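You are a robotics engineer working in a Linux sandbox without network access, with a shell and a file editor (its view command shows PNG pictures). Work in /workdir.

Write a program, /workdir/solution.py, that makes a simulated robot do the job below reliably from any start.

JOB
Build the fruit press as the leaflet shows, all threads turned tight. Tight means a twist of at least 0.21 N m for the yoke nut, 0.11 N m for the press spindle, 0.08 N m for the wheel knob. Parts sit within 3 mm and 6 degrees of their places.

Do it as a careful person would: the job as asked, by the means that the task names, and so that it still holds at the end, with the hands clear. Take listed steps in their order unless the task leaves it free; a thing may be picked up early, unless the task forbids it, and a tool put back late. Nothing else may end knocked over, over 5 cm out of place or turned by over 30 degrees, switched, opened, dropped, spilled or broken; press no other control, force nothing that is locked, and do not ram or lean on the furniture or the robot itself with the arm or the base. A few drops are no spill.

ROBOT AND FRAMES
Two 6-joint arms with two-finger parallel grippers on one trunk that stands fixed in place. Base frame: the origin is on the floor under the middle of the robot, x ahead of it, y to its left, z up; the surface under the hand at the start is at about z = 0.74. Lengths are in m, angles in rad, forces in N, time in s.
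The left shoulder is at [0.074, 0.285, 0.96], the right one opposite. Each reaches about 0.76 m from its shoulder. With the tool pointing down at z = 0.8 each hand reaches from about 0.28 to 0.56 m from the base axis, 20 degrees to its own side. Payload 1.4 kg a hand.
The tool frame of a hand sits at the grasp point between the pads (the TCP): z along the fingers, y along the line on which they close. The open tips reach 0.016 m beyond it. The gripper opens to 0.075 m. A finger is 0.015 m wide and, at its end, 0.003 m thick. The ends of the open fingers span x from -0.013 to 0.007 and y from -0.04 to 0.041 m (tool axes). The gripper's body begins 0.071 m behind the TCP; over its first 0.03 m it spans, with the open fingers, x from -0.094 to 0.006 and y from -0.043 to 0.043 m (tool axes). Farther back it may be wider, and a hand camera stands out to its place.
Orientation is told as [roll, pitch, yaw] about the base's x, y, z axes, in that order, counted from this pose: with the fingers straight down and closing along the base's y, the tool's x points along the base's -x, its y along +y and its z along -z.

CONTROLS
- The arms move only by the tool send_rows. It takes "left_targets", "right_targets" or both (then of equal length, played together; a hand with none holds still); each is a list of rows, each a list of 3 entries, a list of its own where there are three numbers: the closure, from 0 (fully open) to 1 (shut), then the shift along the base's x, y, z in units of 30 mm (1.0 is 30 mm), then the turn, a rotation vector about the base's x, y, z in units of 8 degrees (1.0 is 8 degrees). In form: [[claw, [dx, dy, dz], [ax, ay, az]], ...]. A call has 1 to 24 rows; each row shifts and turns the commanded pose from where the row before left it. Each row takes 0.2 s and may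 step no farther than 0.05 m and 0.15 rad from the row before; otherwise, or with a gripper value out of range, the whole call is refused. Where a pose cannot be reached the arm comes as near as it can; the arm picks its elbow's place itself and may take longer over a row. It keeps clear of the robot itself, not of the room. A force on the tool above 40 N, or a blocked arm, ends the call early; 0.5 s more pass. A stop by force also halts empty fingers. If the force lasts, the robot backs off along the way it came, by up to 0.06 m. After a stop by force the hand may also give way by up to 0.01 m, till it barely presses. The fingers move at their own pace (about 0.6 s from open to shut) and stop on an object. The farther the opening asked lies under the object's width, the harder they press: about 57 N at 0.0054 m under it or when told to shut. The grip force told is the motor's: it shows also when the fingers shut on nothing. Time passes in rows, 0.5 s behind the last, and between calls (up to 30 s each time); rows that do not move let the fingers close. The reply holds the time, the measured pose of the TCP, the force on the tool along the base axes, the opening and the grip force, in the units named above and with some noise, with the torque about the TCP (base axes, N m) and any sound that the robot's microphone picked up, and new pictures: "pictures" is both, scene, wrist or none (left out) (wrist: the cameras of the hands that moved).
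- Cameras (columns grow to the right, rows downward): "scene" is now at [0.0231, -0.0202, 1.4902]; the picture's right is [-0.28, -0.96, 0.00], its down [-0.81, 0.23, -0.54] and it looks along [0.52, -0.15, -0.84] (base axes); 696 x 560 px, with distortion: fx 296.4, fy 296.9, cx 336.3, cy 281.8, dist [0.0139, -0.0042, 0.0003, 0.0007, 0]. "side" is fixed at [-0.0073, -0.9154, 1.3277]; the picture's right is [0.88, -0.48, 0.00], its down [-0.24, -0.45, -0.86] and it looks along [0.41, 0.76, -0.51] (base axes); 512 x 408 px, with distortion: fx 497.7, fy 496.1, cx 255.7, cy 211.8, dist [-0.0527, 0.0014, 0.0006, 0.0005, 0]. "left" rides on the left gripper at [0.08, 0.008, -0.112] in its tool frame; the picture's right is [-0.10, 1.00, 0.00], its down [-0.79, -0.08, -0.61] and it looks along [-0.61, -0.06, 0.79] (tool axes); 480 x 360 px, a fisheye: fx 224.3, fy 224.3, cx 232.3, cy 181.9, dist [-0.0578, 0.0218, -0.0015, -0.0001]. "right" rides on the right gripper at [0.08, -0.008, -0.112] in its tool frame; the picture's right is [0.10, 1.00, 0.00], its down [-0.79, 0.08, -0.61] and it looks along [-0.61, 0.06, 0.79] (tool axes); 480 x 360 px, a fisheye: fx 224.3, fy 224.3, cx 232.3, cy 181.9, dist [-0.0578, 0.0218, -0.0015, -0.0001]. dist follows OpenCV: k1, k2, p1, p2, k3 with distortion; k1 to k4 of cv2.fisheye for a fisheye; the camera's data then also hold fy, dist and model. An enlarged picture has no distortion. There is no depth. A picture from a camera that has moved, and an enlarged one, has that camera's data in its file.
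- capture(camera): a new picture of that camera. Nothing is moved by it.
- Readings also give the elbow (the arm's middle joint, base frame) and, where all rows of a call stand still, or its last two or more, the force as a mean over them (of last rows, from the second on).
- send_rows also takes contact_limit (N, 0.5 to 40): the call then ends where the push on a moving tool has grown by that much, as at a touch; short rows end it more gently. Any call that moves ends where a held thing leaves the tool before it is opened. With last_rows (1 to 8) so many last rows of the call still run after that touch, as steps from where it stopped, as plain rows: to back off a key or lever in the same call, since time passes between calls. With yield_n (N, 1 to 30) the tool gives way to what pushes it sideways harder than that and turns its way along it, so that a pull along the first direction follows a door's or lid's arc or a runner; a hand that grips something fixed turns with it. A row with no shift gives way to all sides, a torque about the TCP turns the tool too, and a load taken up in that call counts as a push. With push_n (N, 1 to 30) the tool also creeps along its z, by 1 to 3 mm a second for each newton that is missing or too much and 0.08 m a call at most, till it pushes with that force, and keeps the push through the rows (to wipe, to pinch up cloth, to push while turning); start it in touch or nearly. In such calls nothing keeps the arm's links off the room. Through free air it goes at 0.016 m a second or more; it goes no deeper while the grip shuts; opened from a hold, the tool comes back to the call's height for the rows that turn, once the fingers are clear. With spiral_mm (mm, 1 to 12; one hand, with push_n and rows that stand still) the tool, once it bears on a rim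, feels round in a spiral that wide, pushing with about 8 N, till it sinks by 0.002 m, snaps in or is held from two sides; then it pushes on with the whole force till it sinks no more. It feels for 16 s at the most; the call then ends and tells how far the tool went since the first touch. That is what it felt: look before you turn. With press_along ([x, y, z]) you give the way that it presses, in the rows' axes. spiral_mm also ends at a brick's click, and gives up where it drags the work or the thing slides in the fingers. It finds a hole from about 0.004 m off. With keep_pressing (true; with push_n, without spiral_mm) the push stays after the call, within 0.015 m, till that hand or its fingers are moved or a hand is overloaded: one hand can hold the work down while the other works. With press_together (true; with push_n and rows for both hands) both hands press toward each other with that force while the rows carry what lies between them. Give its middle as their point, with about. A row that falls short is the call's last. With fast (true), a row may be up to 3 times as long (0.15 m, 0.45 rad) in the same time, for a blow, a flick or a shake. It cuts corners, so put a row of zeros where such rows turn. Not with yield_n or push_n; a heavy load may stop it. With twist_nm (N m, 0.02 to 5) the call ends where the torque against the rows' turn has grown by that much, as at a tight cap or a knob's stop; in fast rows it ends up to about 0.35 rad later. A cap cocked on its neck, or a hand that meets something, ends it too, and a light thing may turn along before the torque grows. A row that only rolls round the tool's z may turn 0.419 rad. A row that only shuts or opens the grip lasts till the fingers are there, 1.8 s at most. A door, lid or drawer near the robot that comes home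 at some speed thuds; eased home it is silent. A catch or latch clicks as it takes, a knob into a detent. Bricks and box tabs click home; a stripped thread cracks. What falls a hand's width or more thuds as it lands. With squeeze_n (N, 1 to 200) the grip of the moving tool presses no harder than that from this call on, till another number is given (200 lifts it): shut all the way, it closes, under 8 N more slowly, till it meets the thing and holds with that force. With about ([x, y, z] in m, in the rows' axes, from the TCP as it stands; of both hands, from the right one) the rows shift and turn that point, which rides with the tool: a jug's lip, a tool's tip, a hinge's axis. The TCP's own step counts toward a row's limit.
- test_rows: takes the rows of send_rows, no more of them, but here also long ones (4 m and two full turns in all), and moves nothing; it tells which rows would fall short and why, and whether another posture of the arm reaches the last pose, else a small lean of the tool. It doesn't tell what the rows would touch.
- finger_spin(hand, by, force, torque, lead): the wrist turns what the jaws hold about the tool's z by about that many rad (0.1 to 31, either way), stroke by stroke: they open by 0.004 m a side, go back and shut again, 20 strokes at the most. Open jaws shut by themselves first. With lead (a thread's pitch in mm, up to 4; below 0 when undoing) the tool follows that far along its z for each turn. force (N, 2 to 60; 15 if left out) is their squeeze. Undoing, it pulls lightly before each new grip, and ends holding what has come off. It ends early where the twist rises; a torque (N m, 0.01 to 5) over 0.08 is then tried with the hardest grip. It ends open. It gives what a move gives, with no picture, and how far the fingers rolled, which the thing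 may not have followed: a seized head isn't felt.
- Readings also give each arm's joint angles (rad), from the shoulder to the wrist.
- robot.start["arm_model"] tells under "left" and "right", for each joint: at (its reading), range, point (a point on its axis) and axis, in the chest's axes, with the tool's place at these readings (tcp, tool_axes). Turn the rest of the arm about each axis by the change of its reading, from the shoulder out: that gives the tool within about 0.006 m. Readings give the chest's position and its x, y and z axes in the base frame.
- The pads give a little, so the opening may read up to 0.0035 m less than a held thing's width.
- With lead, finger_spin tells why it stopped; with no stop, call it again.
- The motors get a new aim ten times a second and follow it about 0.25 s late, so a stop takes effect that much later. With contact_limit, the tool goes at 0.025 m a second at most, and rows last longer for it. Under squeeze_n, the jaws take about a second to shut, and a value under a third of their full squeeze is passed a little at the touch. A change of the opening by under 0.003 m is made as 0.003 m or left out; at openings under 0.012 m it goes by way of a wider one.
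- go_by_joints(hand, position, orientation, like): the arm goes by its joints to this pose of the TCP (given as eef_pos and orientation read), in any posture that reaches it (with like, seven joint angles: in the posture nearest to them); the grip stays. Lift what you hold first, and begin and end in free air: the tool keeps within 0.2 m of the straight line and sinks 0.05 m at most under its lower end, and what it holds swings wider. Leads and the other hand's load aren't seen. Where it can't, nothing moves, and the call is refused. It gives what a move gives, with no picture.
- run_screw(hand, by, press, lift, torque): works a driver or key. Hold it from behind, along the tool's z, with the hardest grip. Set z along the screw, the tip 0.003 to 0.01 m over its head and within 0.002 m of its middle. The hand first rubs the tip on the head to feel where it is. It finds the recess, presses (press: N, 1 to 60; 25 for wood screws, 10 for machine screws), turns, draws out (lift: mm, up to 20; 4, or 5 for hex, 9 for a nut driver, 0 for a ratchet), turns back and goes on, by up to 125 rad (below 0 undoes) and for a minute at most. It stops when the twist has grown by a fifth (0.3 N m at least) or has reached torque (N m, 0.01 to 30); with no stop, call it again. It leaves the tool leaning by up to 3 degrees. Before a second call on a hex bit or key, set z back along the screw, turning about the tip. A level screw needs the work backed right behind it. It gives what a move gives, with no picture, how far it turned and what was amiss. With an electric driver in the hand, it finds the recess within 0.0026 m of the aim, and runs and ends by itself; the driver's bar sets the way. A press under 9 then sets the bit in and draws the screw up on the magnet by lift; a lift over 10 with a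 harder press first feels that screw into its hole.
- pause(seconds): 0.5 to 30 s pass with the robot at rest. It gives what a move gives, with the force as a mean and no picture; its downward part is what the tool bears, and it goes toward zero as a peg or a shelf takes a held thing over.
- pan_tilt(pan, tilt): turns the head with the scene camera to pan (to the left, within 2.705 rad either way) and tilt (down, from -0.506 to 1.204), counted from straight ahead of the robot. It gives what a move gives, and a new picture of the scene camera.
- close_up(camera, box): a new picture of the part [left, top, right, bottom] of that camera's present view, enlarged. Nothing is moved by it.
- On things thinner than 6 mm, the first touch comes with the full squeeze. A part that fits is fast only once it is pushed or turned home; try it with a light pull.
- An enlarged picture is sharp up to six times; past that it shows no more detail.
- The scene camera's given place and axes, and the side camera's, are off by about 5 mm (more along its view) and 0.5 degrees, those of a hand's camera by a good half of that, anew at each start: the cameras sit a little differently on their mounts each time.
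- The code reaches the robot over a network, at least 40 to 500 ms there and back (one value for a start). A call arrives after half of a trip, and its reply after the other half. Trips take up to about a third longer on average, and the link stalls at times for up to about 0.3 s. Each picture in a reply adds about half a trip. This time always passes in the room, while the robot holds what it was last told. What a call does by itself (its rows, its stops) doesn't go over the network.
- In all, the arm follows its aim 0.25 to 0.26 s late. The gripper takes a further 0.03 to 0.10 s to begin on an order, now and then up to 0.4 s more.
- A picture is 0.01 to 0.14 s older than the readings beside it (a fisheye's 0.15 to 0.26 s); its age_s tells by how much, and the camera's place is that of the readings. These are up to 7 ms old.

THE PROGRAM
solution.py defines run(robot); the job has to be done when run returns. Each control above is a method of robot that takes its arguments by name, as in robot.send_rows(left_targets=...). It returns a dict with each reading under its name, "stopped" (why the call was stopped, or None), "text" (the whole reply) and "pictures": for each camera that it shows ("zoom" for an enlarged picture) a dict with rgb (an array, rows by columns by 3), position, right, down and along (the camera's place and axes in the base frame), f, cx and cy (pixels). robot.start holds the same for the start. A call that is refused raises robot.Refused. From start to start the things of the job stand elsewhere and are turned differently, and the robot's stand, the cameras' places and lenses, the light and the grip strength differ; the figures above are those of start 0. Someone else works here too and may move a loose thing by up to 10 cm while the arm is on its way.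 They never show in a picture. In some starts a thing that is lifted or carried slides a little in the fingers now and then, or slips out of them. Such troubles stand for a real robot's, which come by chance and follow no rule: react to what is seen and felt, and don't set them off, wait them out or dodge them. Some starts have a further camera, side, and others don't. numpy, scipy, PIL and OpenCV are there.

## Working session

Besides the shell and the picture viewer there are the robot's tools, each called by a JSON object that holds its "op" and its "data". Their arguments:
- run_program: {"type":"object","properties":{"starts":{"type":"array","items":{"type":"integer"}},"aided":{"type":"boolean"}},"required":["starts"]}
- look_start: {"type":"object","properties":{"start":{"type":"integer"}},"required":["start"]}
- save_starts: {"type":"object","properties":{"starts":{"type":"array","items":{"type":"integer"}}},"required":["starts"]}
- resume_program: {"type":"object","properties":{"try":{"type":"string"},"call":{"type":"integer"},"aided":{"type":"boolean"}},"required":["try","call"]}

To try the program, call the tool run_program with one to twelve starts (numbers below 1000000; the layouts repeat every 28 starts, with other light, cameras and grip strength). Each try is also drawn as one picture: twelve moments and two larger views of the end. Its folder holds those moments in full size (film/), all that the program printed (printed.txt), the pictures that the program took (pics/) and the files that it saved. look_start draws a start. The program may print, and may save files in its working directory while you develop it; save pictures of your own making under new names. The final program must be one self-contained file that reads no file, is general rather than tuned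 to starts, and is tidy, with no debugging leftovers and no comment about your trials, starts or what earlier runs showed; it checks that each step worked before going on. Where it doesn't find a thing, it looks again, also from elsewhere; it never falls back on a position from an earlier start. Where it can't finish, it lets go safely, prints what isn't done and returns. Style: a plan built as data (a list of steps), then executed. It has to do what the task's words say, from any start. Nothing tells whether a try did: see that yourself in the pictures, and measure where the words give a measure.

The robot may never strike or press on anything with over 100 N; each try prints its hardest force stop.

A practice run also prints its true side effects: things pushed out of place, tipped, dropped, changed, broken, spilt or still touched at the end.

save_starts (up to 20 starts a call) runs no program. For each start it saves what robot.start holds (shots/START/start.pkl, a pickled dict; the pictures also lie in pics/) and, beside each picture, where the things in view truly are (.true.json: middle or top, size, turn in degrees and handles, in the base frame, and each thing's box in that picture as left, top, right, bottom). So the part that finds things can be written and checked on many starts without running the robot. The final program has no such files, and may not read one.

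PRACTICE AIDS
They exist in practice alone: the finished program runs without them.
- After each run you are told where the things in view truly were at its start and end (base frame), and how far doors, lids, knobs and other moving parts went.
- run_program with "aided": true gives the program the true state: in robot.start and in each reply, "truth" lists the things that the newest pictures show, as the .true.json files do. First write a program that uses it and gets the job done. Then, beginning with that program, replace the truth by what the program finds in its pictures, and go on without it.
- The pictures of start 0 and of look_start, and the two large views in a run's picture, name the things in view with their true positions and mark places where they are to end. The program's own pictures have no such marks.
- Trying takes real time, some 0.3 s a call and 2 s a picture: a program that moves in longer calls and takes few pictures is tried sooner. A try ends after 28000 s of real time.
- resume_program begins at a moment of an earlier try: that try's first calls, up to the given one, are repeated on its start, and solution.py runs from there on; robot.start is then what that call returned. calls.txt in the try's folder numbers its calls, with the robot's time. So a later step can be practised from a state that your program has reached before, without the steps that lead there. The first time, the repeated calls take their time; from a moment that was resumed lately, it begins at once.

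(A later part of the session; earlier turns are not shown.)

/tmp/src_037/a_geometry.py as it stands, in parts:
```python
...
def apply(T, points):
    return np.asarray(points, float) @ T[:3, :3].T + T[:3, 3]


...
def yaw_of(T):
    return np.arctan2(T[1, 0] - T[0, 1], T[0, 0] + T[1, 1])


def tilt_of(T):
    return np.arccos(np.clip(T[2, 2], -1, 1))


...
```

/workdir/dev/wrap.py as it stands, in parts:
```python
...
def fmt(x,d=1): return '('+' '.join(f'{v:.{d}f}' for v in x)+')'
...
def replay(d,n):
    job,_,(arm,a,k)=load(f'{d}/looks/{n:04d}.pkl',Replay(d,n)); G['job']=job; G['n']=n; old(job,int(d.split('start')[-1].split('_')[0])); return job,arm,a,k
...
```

```bash
cd /workdir; cat src/h_arm.py
```

```text
# ---------------------------------------------------------------- the hand

PAD = np.array([0.5, 0, -10]) * MM      # the middle of the pads
WIDEST = 75 * MM
FINGER_SECTIONS = ((-16, 4, 2.8), (0, 17, 5), (12, 29, 8), (30, 47, 14), (70, 95, 26))     # z, back edge, thickness
FINGER_OUTLINE = np.array([(35, 0, 28), (25.1, 0, 14), (17.8, 0, 2), (9.2, 0, -8), (4, 0, -13.6), (-7, 0, -13.6),
                           (-7, 2.7, -13.6), (-7, 3.7, -8), (-7, 5, -1), (-7, 6.2, 6), (-7, 7.7, 14), (-7, 11.9, 24)])


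def finger_shape(side):
    return Shape([hull([(x, side * y, z) for z, back, thickness in pair for x in (-7, back) for y in (0, thickness)])
                  for pair in zip(FINGER_SECTIONS, FINGER_SECTIONS[1:])])


FINGERS = {side: finger_shape(side) for side in (-1, 1)}
FINGER_TIPS = {side: Shape(FINGERS[side].solids[:1]).cloud(2.5 * MM) for side in (-1, 1)}
FINGER_BACKS = {side: Shape(FINGERS[side].solids[1:]).cloud(6 * MM) for side in (-1, 1)}
PALM = Shape([prism(rectangle(100, 86), 70, 101, place=at(44), show=''), prism(30, 101, 190, place=at(44), show='')])
CAMERA = Shape([prism(rectangle(34, 44), 108, 140, place=at(-86)), prism(rectangle(84, 20), 112, 130, place=at(-28))])
PALM_CLOUD = np.vstack([PALM.cloud(9 * MM), CAMERA.cloud(7 * MM)])


@functools.lru_cache(maxsize=64)
def hand_clouds(opening):
    """Points on the fingertips, and on the rest of the hand."""
    tips, backs = (np.vstack([cloud[side] + [0, side * opening / 2, 0] for side in cloud])
                   for cloud in (FINGER_TIPS, FINGER_BACKS))
    return tips, np.vstack([backs, PALM_CLOUD])


def clears_robot(hand, joints, opening):
    """Whether the robot will let the hand go there; it goes by the motors to keep it off its body and the upper arm."""
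    T, (_, shoulder, elbow, *_), _ = chain(hand, joints)
    points = apply(T, np.vstack(hand_clouds(opening))[::3])
    along = ((points - shoulder) @ (elbow - shoulder) / UPPER_ARM ** 2).clip(0, 1)
    return (norm(points - shoulder - np.outer(along, elbow - shoulder), axis=1).min() > 0.055
            and all(solid.depth(points).max() < -margin * MM for solid, margin in zip(ROBOT.shape.solids, (5, 18, 18))))


# ---------------------------------------------------------------- an arm

class Calibration:
    """Where a hand truly is at given motor angles: a Kalman filter on the arm's errors, fed by the hand's camera."""
    OFFSET, PLAY, SCALE, DRIFT, STAND, TOOL = (slice(6 * k, 6 * k + 6) for k in range(6))
    MIDDLE, PIVOT = np.array([0, 0.3, 1.5, 1.2, 0, 0]), pose((0.45, -0.1, TABLE_Z))
    WANDER = np.array([2, 2.5, 3, 4, 4, 4]) * 1e-3

    def __init__(self, hand):
        self.hand, self.last, self.looks = hand, self.MIDDLE, 0
        self.errors = np.zeros(36)
        self.errors[self.PLAY] = np.array([-2, -0.5, -2, -2, -2, -2]) * 1e-3
        self.covariance = np.diag(np.r_[np.array([1.2, 1.2, 1.5, 2.5, 2.5, 2.5]) * DEG, [0.003] * 6, [0.008] * 6,
                                        self.WANDER, doubt((6, 6, 1.5), (0.1, 0.1, 0.5)), doubt(1, 0.3)] ** 2)

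    def _stand(self):
        return self.PIVOT @ offset(self.errors[self.STAND]) @ inv(self.PIVOT)

    def _true(self, joints):
        e = self.errors
        return joints + e[self.OFFSET] + e[self.DRIFT] + e[self.SCALE] * (joints - self.MIDDLE)

    def pose_at(self, joints):
        return self._stand() @ forward(self.hand, self._true(joints)) @ offset(self.errors[self.TOOL])

    def joints_for(self, T):
        true = inverse(self.hand, inv(self._stand()) @ T @ inv(offset(self.errors[self.TOOL])))
        return true - (self._true(true) - true) / (1 + self.errors[self.SCALE])

    def freedom(self, motors, sides):
        """Readies the filter for a picture; gives how far the hand may be from where it is thought to be."""
        kept = np.ones(36)
        kept[self.DRIFT] = 0.9 * np.exp(-norm(motors - self.last) / 0.6)
        self.errors, self.covariance, self.last = self.errors * kept, self.covariance * np.outer(kept, kept), motors
        self.covariance[self.DRIFT, self.DRIFT] += np.diag(self.WANDER ** 2 * (1 - kept[self.DRIFT] ** 2))
        joints = motors + self.errors[self.PLAY] * sides
        T = self.pose_at(joints)
        J = np.kron(np.eye(2), T[:3, :3].T) @ jacobian(self.hand, self._true(joints))
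        self._rates = np.hstack([J, J * sides, J * (joints - self.MIDDLE), J, adjoint(inv(T) @ self.PIVOT), np.eye(6)])
        return Freedom(T, np.linalg.cholesky(self._rates @ self.covariance @ self._rates.T
                                             + np.diag(doubt(0.1, 0.03) ** 2)))

    def learn(self, sides, free, amounts, covariance):
        """Takes in the fit of the freedom that was given out last."""
        gain = self.covariance @ self._rates.T @ inv(free.spread).T
        seen = free.motion(amounts) @ free.pivot
        for _ in range(2):
            miss = twist_of(inv(self.pose_at(self.last + self.errors[self.PLAY] * sides)) @ seen)
            self.errors = self.errors + gain @ np.linalg.solve(free.spread, miss)
        self.covariance = self.covariance - gain @ (np.eye(6) - covariance) @ gain.T
        self.looks += 1


class Blocked(Failed):
    """A move ended early."""


class FellShort(Blocked):
    """The arm could not follow the way that it was told."""


class Arm:
    """Moves one arm. Friction and play make each joint trail its command on the side it last moved from."""
    FRICTION = np.array([5, 15, 12, 9, 7, 7]) * 1e-3        # rad
    STIFFNESS = np.array([80, 80, 80, 10, 10, 10])          # N m / rad
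    BACK_OFF = np.array([6, 8, 8, 10, 10, 10]) * 1e-3       # rad

    def __init__(self, robot, hand):
        self.robot, self.hand, self.calibration = robot, hand, Calibration(hand)
        self.sides, self.closure, self.parked, self.mount_known = np.zeros(6), 0.0, False, False
        self.held = self.held_width = None      # the thing in the hand, and its width between the pads
        self.hold = self.first_hold = None      # its pose in the hand: as last seen, and as it was taken
        self.take(robot.start)
        self.target = self.farthest = self.joints
        self.aim = self.unladen_aim = forward(hand, self.motors)        # the command, with and without a load's sag
        self.lens = View(robot.start['pictures'][hand])
        self.mount = self.told_mount = inv(self.aim) @ self.lens.pose
        self.way_out = None                     # the joint angles from which it last came down

    def take(self, reply):
        roll, pitch, yaw = reply[f'{self.hand}_orientation']
        self.motors = inverse(self.hand, pose(reply[f'{self.hand}_eef_pos'], rz(yaw) @ ry(pitch) @ rx(roll)))
        self.opening = reply[f'{self.hand}_width']
        self.force, self.moment = (np.array(reply[f'{self.hand}_{name}']) for name in ('force', 'moment'))
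        return reply

    @property
    def play(self):
        return self.calibration.errors[Calibration.PLAY]

    @property
    def joints(self):
        return self.motors + self.play * self.sides

    @property
    def pose(self):
        return self.calibration.pose_at(self.joints)

    @property
    def emptied(self):
        """Whether the thing that it held has slipped out."""
        return self.held is not None and self.opening < self.held_width - 4.5 * MM

    def joints_for(self, T):
        return self.calibration.joints_for(T)

    def _rows(self, command, fast):
        """The rows from the present aim to the pose at these motor angles."""
        goal = forward(self.hand, within_reach(command, 0.08))
        shift, turn = goal[:3, 3] - self.aim[:3, 3], rlog(goal[:3, :3] @ self.aim[:3, :3].T)
        count = int(max(norm(shift) / 0.0495, norm(turn) / 0.149) / (3 if fast else 1)) + 1
        self.aim, self.unladen_aim = goal, pose(self.unladen_aim[:3, 3] + shift, rexp(turn) @ self.unladen_aim[:3, :3])
        return [[self.closure, (shift / count / 0.03).tolist(), (turn / count / (8 * DEG)).tolist()]] * count

    def _command(self, joints, lead=0.0):
        return joints + (self.FRICTION - self.play) * self.sides + lead

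    def lead_for(self, joints, force):
        """How far the commands have to lead these joint angles for the hand to push with that force."""
        return jacobian(self.hand, joints)[:3].T @ force / self.STIFFNESS

    def _send(self, rows, lead=0.0, **options):
        for first in range(0, len(rows), 24):
            reply = self.take(self.robot.send_rows(**{f'{self.hand}_targets': rows[first:first + 24]}, **options))
            if reply['stopped'] or 'out of reach' in reply['text']:
                goal = self.calibration.pose_at(self.target)
                self.resume(1.0, 0.0 if reply['stopped'] else lead)
                self.unladen_aim = self.aim
                if reply['stopped']:
                    self.take(self.robot.pause(seconds=1))
                    raise Blocked(f"the {self.hand} arm {reply['stopped']}")
                if self.miss(goal) > 0.015 or np.any(lead):
                    raise FellShort(f'the {self.hand} arm falls short')
                return

    def resume(self, share, lead=0.0):
        """After a move through free air: takes the place where the arm came to rest as that of its command."""
        self.aim = blend(self.aim, forward(self.hand, self._command(self.joints, lead)), share)
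        self.target = self.farthest = self.joints
        if not self.held:
            self.unladen_aim = self.aim

    def relax(self):
        """Stays in place, but neither pushes nor bears a load any longer."""
        self.aim, self.target, self.farthest = self.unladen_aim, self.joints, self.joints
        self.follow([self.joints])

    def _rest(self):
        return [self.closure, [0, 0, 0], [0, 0, 0]]

    def follow(self, path, exact=True, lead=0.0, still=0, jaws=None, **options):
        """Goes through these joint angles, after setting the jaws. lead is added to the commands, to bear a force."""
        rows, self.parked = [], False
        if jaws is not None:
            self.set_opening(jaws)
            rows.append(self._rest())
        for joints in path:
            sides = np.where((joints - self.farthest) * self.sides < -0.002, -self.sides, self.sides)
            sides = np.where(sides == 0, np.sign(joints - self.target), sides)
            self.farthest = np.where((joints - self.farthest) * sides > 0, joints, self.farthest)
            turned, self.sides = (sides != self.sides).any(), sides
            if turned and exact:
                rows += self._rows(self._command(self.target, lead), options.get('fast'))
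            rows += self._rows(self._command(joints, lead), options.get('fast'))
            self.target = joints
        self._send(rows + [self._rest()] * still, lead=lead, **options)

    def straight(self, T, step=0.02, start=()):
        """The joint angles along a straight way to T from the last target, or from the end of the path start."""
        start = self.calibration.pose_at([self.target, *start][-1])
        twist = twist_of(inv(start) @ T)
        count = int(max(norm(twist[:3]) / step, norm(twist[3:]) / 0.1)) + 1
        path = self.joints_for(np.array([blend(start, T, (k + 1) / count) for k in range(count)]))
        if joint_room(path[-1]) < -0.05:
            raise Failed(f'the {self.hand} arm does not reach that far')
        return list(path[joint_room(path) >= -0.05])

    def line_up(self, T, height, step, beyond=0.0):
        """The joint angles from T straight up by that height, or till the arm is that far beyond its reach."""
        heights = np.linspace(0, height, int(np.ceil(height / step - 1e-6)) + 1)
        line = self.joints_for(np.array([raised(T, z) for z in heights]))
        return [line[0], *within_reach(line[1:1 + np.argmax(np.r_[joint_room(line[1:]), -9] < -beyond)])]

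    def lift(self, height, step=8 * MM):
        self.follow(self.line_up(self.calibration.pose_at(self.target), max(height, 0), step, 0.2)[1:], still=1)

    def back_out(self):
        """Goes back up to where it came down from."""
        top, self.way_out = self.way_out, None
        self.lift(self.calibration.pose_at(top)[2, 3] - self.pose[2, 3])
        self.follow(np.linspace(self.target, top, 8)[1:], exact=False)

    def run_up(self, T):
        """The last two steps to T, such that each joint arrives the way it will go on when the hand is lowered."""
        joints = self.joints_for(T)
        onward = self.joints_for(raised(T, -0.01)) - joints
        sides = np.where(np.abs(onward) > 0.002, np.sign(onward), [1, 1, 1, -1, -1, 1])
        return [joints - sides * self.BACK_OFF, joints]

    def miss(self, T):
        """How far the pads, and what they hold, are from where they would be with the hand at T."""
        points = np.vstack([PAD, apply(self.hold, self.held.kind.shape.skin[::9])]) if self.held else PAD[None]
        return norm(apply(self.pose, points) - apply(T, points), axis=1).max()

    def arrive(self, path, T):
        """Goes along the path and on to T, which is in free air."""
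        self.follow([*path, *self.run_up(T)], exact=False, still=1)
        self.resume(0.4 if self.miss(T) < 2.5 * MM else 0.8)

    def descent(self, T, height):
        """The joint angles from that height over T slowly down to T."""
        line = self.line_up(T, height, 3 * MM, 0.03)
        return [self.run_up(self.calibration.pose_at(line[-1]))[0], *line[::-1]]

    def come_down(self, T, height=12 * MM):
        """Goes to that height over T, and from there down to T."""
        descent = self.descent(T, height)
        top, now = self.calibration.pose_at(descent[1]), self.calibration.pose_at(self.target)
        below = top[2, 3] - now[2, 3]
        way = self.line_up(now, below, max(6 * MM, below / 4), 0.03)[1:] if below > 4 * MM else []
        self.follow([*way, *self.straight(top, start=way[-1:])[:-1], *descent], still=1)

    def settle(self, T, tolerance, tries=2):
        """Brings the hand to T, which is in free air, till it is within the tolerance."""
        for _ in range(tries):
            if self.miss(T) > tolerance:
                self.come_down(T)
                self.resume(0.3 if self.miss(T) < 2.5 * MM else 0.7)

    def set_opening(self, opening):
        """Takes effect with the next move."""
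        self.closure = float(np.clip(1 - opening / WIDEST, 0, 1))

    def jaws(self, opening):
        self.set_opening(opening)
        self._send([self._rest()])

    def cloud(self, opening=None):
        """Points all over the hand and what it holds."""
        held = [apply(self.hold, self.held.kind.shape.skin)] if self.held else []
        return np.vstack([*hand_clouds(opening or self.opening), *held])

    def screens(self):
        """The hand itself, which hides a part of its camera's view."""
        T = self.pose
        return [Item(PALM, T, rides=True)] + [Item(FINGERS[side], T @ pose((0, side * self.opening / 2, 0)), rides=True)
                                              for side in FINGERS]

    def picture(self, points, half):
        """A picture of the hand's camera: the whole, or an enlarged one of that many px around these points."""
        if points is None:
            view = View(self.robot.capture(camera=self.hand)['pictures'][self.hand])
        else:
            self.lens.pose = self.pose @ self.mount
            pixels, room = self.lens.project(points), np.array([165, 150]) - half
            middle = np.clip((pixels.min(0) + pixels.max(0)) / 2, self.lens.centre - room, self.lens.centre + room)
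            box = np.r_[middle - half, middle + half].tolist()
            view = View(self.robot.close_up(camera=self.hand, box=box)['pictures']['zoom'])
        self.motors = inverse(self.hand, view.pose @ inv(self.told_mount))
        view.pose = self.pose @ self.mount
        return view

    def find_fingers(self):
        """Measures how the camera sits on the hand, by the outline of the fingers."""
        self.jaws(0.07)
        view = self.picture(np.array([apply(self.pose, (0, side * 0.04, 0)) for side in FINGERS]), 80)
        outlines = [Item(Shape([wire((FINGER_OUTLINE + [0, self.opening / MM / 2, 0]) * [1, side, 1])]), self.pose)
                    for side in FINGERS]
        camera = freedom(view.pose, (2, 2, 3), 0.2)
        fit = Fit(view, outlines, camera).search()
        if min(item.match for item in outlines) > 0.55:
            self.mount, self.mount_known = inv(self.pose) @ fit.moved(camera) @ view.pose, True
```

```bash
cd /workdir/dev; export OMP_NUM_THREADS=1 OPENBLAS_NUM_THREADS=1; cat > t_.py <<'E'
from wrap import *
for n in (416,424,434,498,544):
    f=[x for x in sorted(glob.glob('../runs/037_start44/looks/*.pkl')) if int(x[-8:-4])>=n][0]; n=int(f[-8:-4])
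    job,arm,a,k=replay('../runs/037_start44',n); T=arm.pose; w=job.world
    print(n,fmt(T[:3,3]*1e3,0),f'yaw {np.degrees(yaw_of(T)):.0f} tilt {np.degrees(tilt_of(T)):.0f}',[fmt(apply(inv(T)@w.base.pose,np.array([s*POST_X,0,STUD_TOP])*MM)*1e3,0) for s in (-1,1)],arm.opening)
E
python3 t_.py; cd ..; python3 dev/ov.py 037_start44 416 424 434; cat src/i_planner.py
```

```text
416 (391 -122 878) yaw 52 tilt 0 ['(-85 -78 34)', '(93 -19 34)'] 0.033
424 (378 -150 864) yaw 88 tilt 0 ['(-86 -24 48)', '(93 -83 48)'] 0.033
434 (388 -115 865) yaw 52 tilt 1 ['(-90 -83 49)', '(90 -25 47)'] 0.0123
499 (368 -143 874) yaw 85 tilt 8 ['(-84 -39 49)', '(95 -91 23)'] 0.0123
546 (384 -178 876) yaw 125 tilt 9 ['(-62 21 26)', '(46 -132 48)'] 0.0123


# ---------------------------------------------------------------- planning moves

@dataclass
class Thread:
    torque: float               # N m that count as tight
    travel: float               # from where it starts to where it is tight
    pitch: float


@dataclass(eq=False)
class Place:
    """Where a thing is to go."""
    support: Thing              # None for the table
    local: np.ndarray           # the pose there
    gates: tuple = ()           # where the thing enters something on its way down: height over the place, and play
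    thread: Thread = None

    @property
    def pose(self):
        return self.support.pose @ self.local if self.support else self.local

    @property
    def slack(self):
        play = min([play for _, play in self.gates], default=0) / MM
        if self.thread:
            return doubt((0.4, 0.4, 2), (0.7, 0.7, 2))
        return doubt((play / 2, play / 2, 0.4), (1.5, 1.5, 1)) if self.support else ON_TABLE

    @property
    def entry(self):
        """Where the thing is set down; a threaded one goes on from there by turning."""
        return raised(self.pose, self.thread.travel if self.thread else 0)


@dataclass
class Grasp:
    arm: Arm
    pose: np.ndarray            # of the hand
    turn: float                 # of the pinch about the thing's z, a multiple of its fold
    width: float                # of the thing between the pads
    opening: float              # of the fingers on their way in and out
    gap: float                  # the room that they have then
    cost: float
    firm: bool                  # or a makeshift


@dataclass
class Move:
    take: Grasp
    give: Grasp
    place: Place
    cost: float

    @property
    def fold(self):
        """How the thing will be turned in its place."""
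        return at(R=rz(self.give.turn - self.take.turn))


def cheapest(options):
    return min(filter(None, options), key=lambda option: option.cost, default=None)


def turned_about(T, centre, angle):
    """The pose T, turned about the upright through the centre."""
    return pose(centre, rz(angle)) @ pose(-centre) @ T


class Planner:
    TILTS = np.arange(-180, 180, 10) * DEG                  # of the hand on a thing, about the closing line
    GAPS = ((10 * MM, 0.0), (6 * MM, 0.4), (3.5 * MM, 1.5))     # and their costs
    TRAVEL_HEIGHTS = (0.11, 0.05)                           # of an empty hand, and of a load
    LEAST_ROOM, MOST_LEAN, SPARE_HEIGHT = 0.03, 72 * DEG, 0.016
    HANDOVER_COST, WOBBLE_COST = 3.0, 12.0
    TUCKED, WELL_BENT = np.array([-0.15, 1.2, 1.35, 0.0]), 0.8      # the joints between azimuth and roll; the elbow

    def __init__(self, world, arms):
        self.world, self.arms = world, arms
        self.whim, self.chance = 0.0, np.random.default_rng(0)      # after a mishap, whim makes it try another way

    @staticmethod
    def arm_clear(arm, joints, terrain):
        _, points, axes = chain(arm.hand, joints)
        elbow, knuckle, wrist = points[2:5]
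        motor = wrist + np.outer((0, 0.035, 0.07), axes[4])
        return terrain.clear(np.vstack([np.linspace(elbow, knuckle, 7)[2:], motor]), 45)

    def hand_fits(self, arm, T, opening, terrain, rise=0.0):
        tips, rest = hand_clouds(opening)
        return (terrain.clear(apply(T, tips), 2, 0.5) and terrain.clear(apply(T, rest), 4, 2)
                and self.arm_clear(arm, arm.joints_for(T), terrain)
                and all(clears_robot(arm.hand, arm.joints_for(raised(T, height)), opening) for height in {0.0, rise}))

    @staticmethod
    def rise(points, terrain, margin=8):
        """How far the points have to be lifted to be clear of everything."""
        return max(0.0, margin * MM - terrain.above(points, margin).min())

    def headroom(self, arm, T, opening, terrain):
        """How high over T the hand is well clear of everything, as far as it reaches."""
        heights = np.linspace(0, self.rise(apply(T, arm.cloud(opening)), terrain, 15), 24)
        line = arm.joints_for(np.array([raised(T, height) for height in heights[1:]]))
        return heights[np.argmin([joint_room(joints) >= 0.02 and clears_robot(arm.hand, joints, opening)
                                  for joints in line] + [False])]

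    @staticmethod
    def holding(arm, T, grasp):
        """The pose of the hand at which the thing in it is at T; a round thing may be turned any way."""
        turn = 0 if arm.held.kind.looks else yaw_of(inv(T) @ grasp.pose @ arm.hold)
        return T @ at(R=rz(turn)) @ inv(arm.hold)

    def sweep(self, arm, T, centre, way, limit=3.3):
        """How far the hand can turn from T about the upright through the centre, that way round."""
        angles = np.arange(0.1, limit, 0.1)
        room = joint_room(arm.joints_for(np.array([turned_about(T, centre, way * angle) for angle in angles])))
        return 0.1 * np.argmax(np.r_[room, -1] < self.LEAST_ROOM)

    @functools.lru_cache(maxsize=32)
    def styles(self, kind):
        """The ways to hold a thing: the hand's pose on it, the width between the pads, and 0 or a makeshift's cost."""
        return tuple(zip(*((frame @ at(R=rz(flip) @ ry(-tilt)) @ pose(-PAD), width,
                            (index >= len(kind.pinches)) * (1 + 0.15 * index))
                           for index, (frame, width) in enumerate(kind.pinches + kind.makeshifts)
                           for flip in ((0, np.pi) if kind.looks else (0,)) for tilt in self.TILTS)))

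    def grasps(self, kind, T, terrain, rise, threaded=False, only=None):
        """For each arm and way to hold a thing at T, the best grasp from which the hand can rise that far."""
        holds, widths, penalties = self.styles(kind)
        poses = T @ np.array(around(kind.folds, at()))[:, None] @ np.array(holds)
        folds, styles = np.nonzero(poses[..., 2, 2] > np.cos(self.MOST_LEAN))
        poses, found = poses[folds, styles], {}
        for arm in self.arms:
            joints = arm.joints_for(poses)
            room, spare = (np.minimum(joint_room(joints), joint_room(arm.joints_for(pose(UP * height) @ poses)))
                           for height in (rise, rise + self.SPARE_HEIGHT))
            leans = (np.arccos(poses[:, 2, 2].clip(max=1)) / (25 * DEG)) ** 2
            costs = 3 * leans if threaded else leans + 0.1 * joints[:, 5] ** 2
            costs += sum(0.15 / (free.clip(0, 0.5) + 0.05) for free in (room, spare)) + np.array(penalties)[styles]
            costs += self.whim * self.chance.random(costs.shape)
            for index in sorted(np.flatnonzero(room > self.LEAST_ROOM), key=costs.item):
                hand, cost, style = poses[index], costs[index], styles[index]
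                best, width = found.get((arm, style)), widths[style]
                if (best and best.cost <= cost) or (only is not None and (arm, style) not in only):
                    continue
                if threaded:
                    stroke = self.sweep(arm, hand, T[:3, 3], -1)
                    cost += 3.3 - stroke if stroke >= 1.2 else np.inf
                for gap, more in self.GAPS:
                    turn, opening = 2 * np.pi * folds[index] / kind.folds, width + 2 * gap
                    if cost + more < (best.cost if best else np.inf) and self.hand_fits(arm, hand, opening, terrain, rise):
                        found[arm, style] = Grasp(arm, hand, turn, width, opening, gap, cost + more, not penalties[style])
                        break
        return found

    def grasps_at(self, thing, T, without, threaded=False, only=None):
        """The grasps on a thing at T, given the terrain without it."""
        shape = thing.kind.shape
        rise = self.rise(apply(T, shape.skin), without)
        return self.grasps(thing.kind, T, Terrain(without.heights, [(shape, T)]), rise, threaded, only)

    def turning_grasp(self, thing):
        grasp = cheapest(self.grasps_at(thing, thing.pose, self.world.terrain([thing]), True).values())
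        if not grasp:
            raise Failed(f'no hand gets at the {thing.name}')
        return grasp

    @staticmethod
    def pair(takes, gives, place):
        return cheapest(Move(take, gives[key], place, take.cost + gives[key].cost)
                        for key, take in takes.items() if key in gives)

    def stops(self, thing, without, spacing=0.045, R=np.eye(3)):
        """Free places where a thing can lie for a while, turned by R."""
        shape, spots = thing.kind.shape, ground_grid(spacing)
        spots = spots[self.world.room_around(spots) > 0.05]
        turns = np.arange(8 if abs(R[2, 2]) < 0.9 else 4 if thing.kind.folds == 2 else 1) * np.pi / 4
        rest, skin = shape.lying(R), shape.skin[::3]
        places = [Place(None, flat(x, y, turn) @ rest) for x, y, _ in spots for turn in turns]
        return [place for place in places if without.clear(points := apply(place.pose, skin), 18, -1)
                and without.clear(points, 45, -100) and self.world.room_around(points).min() > 0.025]

    def stopovers(self, thing, without, first, last):
        """Groups of stops on a thing's way from the first arm to the last; each group may lead on to those before it."""
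        def handy_for(arms, R=np.eye(3)):
            return sorted(self.stops(thing, without, R=R), key=lambda stop: max(
                abs(norm(stop.pose[:2, 3] - SHOULDER[arm.hand][:2]) - 0.36) for arm in arms))
        yield [home for home in self.world.homes(thing)
               if without.clear(apply(home.pose, thing.kind.shape.skin * 0.8), 0, -3)] + handy_for([first, last])[:16]
        for R in thing.kind.rests if tilt_of(thing.pose) > 20 * DEG else ():
            yield handy_for([first], R)[:48]
        yield handy_for([first])[:50]

    def choose_end(self, stave):
        """Of a stave that lies, either end may become the top: takes the one that is easier to get at."""
        def cost(T):
            takes = self.grasps_at(stave, T, without).values()
            return min([take.cost + (tilt_of(inv(T) @ take.pose) / (25 * DEG)) ** 2 for take in takes], default=np.inf)
        without = self.world.terrain([stave])
        stave.local = min(stave.local, stave.local @ at(z=STAVE_LENGTH, R=ry(np.pi)), key=cost)

    def fairest(self, takes, gives, rivals):
        """The straight move to one of the places that is best, counting how hard it makes it for the rivals."""
        def moves(takes):
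            return [self.pair(takes, gives[place], place) for place in gives]

        def in_all(column):
            rest = np.delete(costs, column, 1)
            return mine[column].cost + rest[linear_sum_assignment(rest)].sum()
        mine, terrain = moves(takes), self.world.terrain()
        costs = np.reshape([min(move.cost if move else np.inf, self.WOBBLE_COST) for rival in rivals
                            for move in moves(self.grasps(rival.kind, rival.pose, terrain, 0.025))], (-1, len(mine)))
        return mine[min(np.flatnonzero(mine), key=in_all, default=0)]

    def move(self, thing, places, rivals=()):
        """The next move that brings a thing to one of the places, straight or by a stop where it is taken anew; or None."""
        if thing.kind is STAVE and not thing.support:
            self.choose_end(thing)
        without = self.world.terrain([thing])
        takes = self.grasps_at(thing, thing.pose, without)
        gives = {place: {key: grasp for key, grasp in self.grasps_at(thing, place.entry, without, bool(place.thread)).items()
                         if grasp.firm} for place in places}
        ends = [grasp for grasps in gives.values() for grasp in grasps.values()]
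        if not ends:
            raise Failed(f'no hand gets at the place of the {thing.name}')
        if not takes:
            return None
        best = self.fairest(takes, gives, rivals)
        take, give = cheapest(takes.values()), cheapest(ends)
        if best and best.cost < take.cost + give.cost + self.HANDOVER_COST + 1.5:
            return best
        onward = [(grasps, 0.0) for grasps in gives.values()]       # grasps at a stop, and the cost of the way on
        for stops in self.stopovers(thing, without, take.arm, give.arm):
            for stop in stops:
                there = self.grasps_at(thing, stop.pose, without)
                rest = min([there[key].cost + grasps[key].cost + more for grasps, more in onward
                            for key in there.keys() & grasps.keys()], default=None)
                if rest is not None:
                    wobbly = thing.kind.topples and stop.support is None and tilt_of(stop.pose) < 20 * DEG
                    onward.append((there, rest + self.HANDOVER_COST + self.WOBBLE_COST * wobbly))
                    if first := self.pair(takes, there, stop):
                        first.cost += onward[-1][1]
                        best = cheapest([best, first])
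            if best:
                break
        return best

    def hooks(self, thing, way, terrain):
        """Ways to set the shut fingers behind an edge of a thing so that they can draw it that way, the best first."""
        shape, opening, gap, found = thing.kind.shape, 2 * MM, 4 * MM, []
        alone, (tips, rest) = Terrain(0 * terrain.heights, [(shape, thing.pose)]), hand_clouds(opening)
        spots = thing.middle - np.outer(np.arange(-shape.radius, shape.radius + 0.04, MM), way)
        for arm, roll, lean in itertools.product(self.arms, (0, 90 * DEG, -90 * DEG), np.arange(0, 66, 4) * DEG):
            R = rz(bearing(thing.middle - SHOULDER[arm.hand])) @ ry(-lean) @ rz(roll)
            if lean > 30 * DEG and way @ heading(bearing(SHOULDER[arm.hand] - thing.middle)) < 0.9:
                continue
            ends = tips @ R.T
            starts = spots - ends[ends[:, 2] < ends[:, 2].min() + 0.5 * MM].mean(0)
            rises = -alone.above(starts[:, None] + np.vstack([tips, rest[rest[:, 2] < 0.03]]) @ R.T, 0).min(1)
            depths = np.maximum.accumulate(rises) - rises
            for depth in np.array([9, 6, 4, 2.5, 1.5]) * MM:
                first = np.argmax(depths >= depth)
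                if not first or first + 3 >= len(spots):
                    continue
                T = pose(starts[first + (3 if depth > 3 * MM else 0)] + UP * rises[first], R)
                joints = arm.joints_for(np.array([T, raised(T, depth + self.SPARE_HEIGHT)]))
                room = joint_room(joints).min()
                if room > 0 and terrain.clear(apply(T, rest), 2, 0) and self.arm_clear(arm, joints[0], terrain):
                    cost = (lean / (25 * DEG)) ** 2 + 30 * MM / depth + 0.3 / (min(room, 0.5) + 0.05)
                    found.append(Grasp(arm, T, 0, 0, opening, gap, cost + self.whim * self.chance.random(), False))
        return sorted(found, key=lambda hook: hook.cost)

    def rake(self, thing):
        """A hook and a shift that draw a thing over the table to where it is easier to take."""
        def trouble(shift):
            takes = self.grasps_at(thing, shifted(thing.pose, shift), without).values()
            return min([take.cost + 3 * (not take.firm) for take in takes], default=50) + 25 * norm(shift)

        def passes(hook, shift):
            return all(joint_room(hook.arm.joints_for(T)) > 0 and self.hand_fits(hook.arm, T, hook.opening, without)
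                       for T in (shifted(hook.pose, share * shift) for share in shares))
        without, skin = self.world.terrain([thing]), apply(thing.pose, thing.kind.shape.skin[::3])
        homeward = bearing(min((shoulder - thing.middle for shoulder in SHOULDER.values()), key=norm))
        options, shares = [], np.linspace(0, 1, 6)
        for aside in np.r_[15, -15, -150:181:30] * DEG if skin[:, 2].max() < TABLE_Z + 0.03 else ():
            hooks = self.hooks(thing, heading(homeward + aside), self.world.terrain())[:12]
            for shift in np.outer((0.025, 0.05, 0.075, 0.1), heading(homeward + aside)):
                if (self.world.room_around(thing.middle + shift) < min(0.03, self.world.room_around(thing.middle))
                        or not all(without.clear(skin + share * shift, 2, -2) for share in shares[1:])):
                    break
                hook = next((hook for hook in hooks if passes(hook, shift)), None)
                options += [(trouble(shift) + hook.cost + 3 * abs(aside), hook, shift)] if hook else []
        if not options:
            raise Failed(f'no hand gets the {thing.name} to its place')
        return min(options, key=lambda option: option[0])[1:]

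    def move_aside(self, thing, keep_free, goal):
        """A move that takes a thing off the ground that these shapes cover, to where it is handy for the goal."""
        without = self.world.terrain([thing])
        takes = self.grasps_at(thing, thing.pose, without)
        shoulder = min(SHOULDER.values(), key=lambda shoulder: norm(shoulder - goal))
        stops = sorted(self.stops(thing, Terrain(without.heights, keep_free), 0.025),
                       key=lambda stop: abs(norm(stop.pose[:2, 3] - shoulder[:2]) - 0.33)
                       + 0.3 * norm(stop.pose[:3, 3] - thing.pose[:3, 3]))
        after = Terrain(without.heights, keep_free[-1:])
        for stop in stops:
            move = self.pair(takes, self.grasps_at(thing, stop.pose, after, only=takes), stop)
            if move and move.cost < cheapest(takes.values()).cost + 4:
                return move
        return None

    def sites(self):
        """Where to pull the base so that the hands reach over it better, and what lies in the way; the best first."""
        world = self.world
        start, outline = world.base.pose, apply(world.base.pose, BASE.shape.cloud(8 * MM)) * [1, 1, 0] + UP * TABLE_Z
        near_rack = min(HANDS, key=lambda hand: norm(SHOULDER[hand] - world.rack.middle))
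        loose = [thing for thing in world.located([world.base, world.rack, world.holder])]
        fixed = world.terrain([world.base, *loose], walls=False)
        skins = {thing: apply(thing.pose, thing.kind.shape.skin[::3]) * [1, 1, 0] + UP * TABLE_Z for thing in loose}
        footprint = Terrain(0 * world.floor, [(BASE.shape, start)])

        def reach_cost(point):
            away = {hand: norm(point[:2] - SHOULDER[hand][:2]) for hand in HANDS}
            return 40 * max(0, min(away.values()) - 0.385) + 15 * max(0, away[near_rack] - 0.41)
        found = []
        for angle in yaw_of(start) + np.r_[30:151:5, 210:331:5] * DEG:
            in_way, best = set(), (reach_cost(start[:3, 3]) - 0.4, None, [])
            for shift in np.outer(np.arange(0.01, 0.3, 0.01), heading(angle)):
                if world.room_around(start[:3, 3] + shift) < 0.07 or not fixed.clear(outline + shift, 15, -1):
                    break
                in_way |= {thing for thing in loose if not footprint.clear(skins[thing] - shift, 15, -1)}
                cost = reach_cost(start[:3, 3] + shift) + 2 * norm(shift) + sum(
                    0.1 + 10 * thing.kind.shape.radius for thing in in_way)
                if cost < best[0]:
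                    best = (cost, shifted(start, shift), [thing for thing in loose if thing in in_way])
            found.append(best)
        return [(goal, in_way) for _, goal, in_way in sorted(found, key=lambda site: site[0]) if goal is not None]

    def pull(self, goal, in_way):
        """A grasp on the base's rim, on the side toward the goal, for when nothing is in the way any longer; or None."""
        base, options = self.world.base, []
        before, after = self.world.terrain(in_way), self.world.terrain([base, *in_way], [(BASE.shape, goal)])
        shift = goal[:3, 3] - base.pose[:3, 3]
        for (frame, width), side in itertools.product(BASE.pinches, around(2, at())):
            askew = abs(wrap(bearing(apply(base.pose @ side, frame[:3, 3]) - base.pose[:3, 3]) - bearing(shift)))
            if askew < 16 * DEG:
                rim = Kind('rim', BASE.shape, (), 1, 1, ((side @ frame, width),))
                move = self.pair(self.grasps(rim, base.pose, before, 0.03), self.grasps(rim, goal, after, 0.03), None)
                options += [(move.cost + 10 * askew, move.take)] if move else []
        return min(options, key=lambda option: option[0], default=(0, None))[1]

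    def outlook(self, arm, point, side=0.0):
        """A pose well over everything from which the hand's camera looks at the point, turned about that far aside."""
        terrain, cloud = self.world.terrain(), np.vstack(hand_clouds(WIDEST))
        turns = sorted(np.arange(-180, 180, 20) * DEG, key=lambda turn: abs(turn - side))
        for turn, height, tilt in itertools.product(turns, (0.22, 0.17, 0.26), (0, 20 * DEG, -20 * DEG)):
            R = rz(bearing(point - SHOULDER[arm.hand]) + turn) @ ry(-tilt)
            ray = R @ arm.mount[:3, 2]
            T = pose(point + ray * height / ray[2], R)
            joints = arm.joints_for(T)
            if (joint_room(joints) > 0.1 and terrain.clear(apply(T, cloud), 45 if arm.calibration.looks < 2 else 20)
                    and self.arm_clear(arm, joints, terrain) and clears_robot(arm.hand, joints, WIDEST)):
                return T
        return None

    def route(self, arm, T, opening=None):
        """Three runs of joint angles that lead to T: straight up, across above everything, straight down; or None."""
        terrain, begin = self.world.terrain(), arm.calibration.pose_at(arm.target)
        opening = opening or arm.opening
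        cloud = arm.cloud(opening)
        if joint_room(arm.joints_for(T)) < -0.03:
            raise Failed(f'the {arm.hand} arm does not reach that far')
        far = norm(T[:2, 3] - begin[:2, 3]) > 0.05

        def upward(end, cloud, margin, spare):
            points = apply(end, cloud)
            needed = self.rise(points, terrain, margin)
            wanted = max(needed + spare, far * (TABLE_Z + self.TRAVEL_HEIGHTS[bool(arm.held)] - points[:, 2].min()))
            line = np.array(arm.line_up(end, wanted, 2 * MM))
            heights = np.array([arm.calibration.pose_at(joints)[2, 3] for joints in line]) - end[2, 3]
            free = np.cumprod([clears_robot(arm.hand, joints, opening) for joints in line]) & (joint_room(line) > 0.08)
            height = heights[(free > 0) | (heights < needed + MM)].max()
            return arm.line_up(end, max(height - 0.1 * MM, 0), 0.02) if height >= needed - 2 * MM else None

        def across(corners, margin):
            path = []
            for a, b in zip(corners, corners[1:]):
                ends = [forward(arm.hand, joints) for joints in (a, (a + b) / 2, b)]
                steps = [twist_of(inv(A) @ B) for A, B in zip(ends, ends[1:])]
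                count = int(sum(max(norm(step[:3]) / 0.042, norm(step[3:]) / 0.13) for step in steps)) + 1
                fine = np.linspace(a, b, 3 * count + 1)[1:] if norm(b - a) else []
                if not all(terrain.clear(apply(arm.calibration.pose_at(joints), cloud), margin, margin - 2)
                           and self.arm_clear(arm, joints, terrain)
                           and (margin < 5 or clears_robot(arm.hand, joints, opening)) for joints in fine):
                    return None
                path += list(fine[2::3])
            return path

        for margin, spare in itertools.product((15, 8, 3), (0.0, 0.05, 0.11, 0.2)):
            up, down = upward(begin, arm.cloud(), margin, spare), upward(T, cloud, margin, spare)
            for share in (0, 0.2, 0.4, 0.7, 1) if up and down else ():
                corners = [end + BENDING * far * max(0, self.WELL_BENT - end[2]) for end in (up[-1], down[-1])]
                corners = [end + share * (np.r_[end[0], self.TUCKED, end[5]] - end) for end in corners]
                path = across([up[-1], *corners, down[-1]], margin)
                if path is not None:
                    return up[1:], path, down[::-1]
        return None
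```

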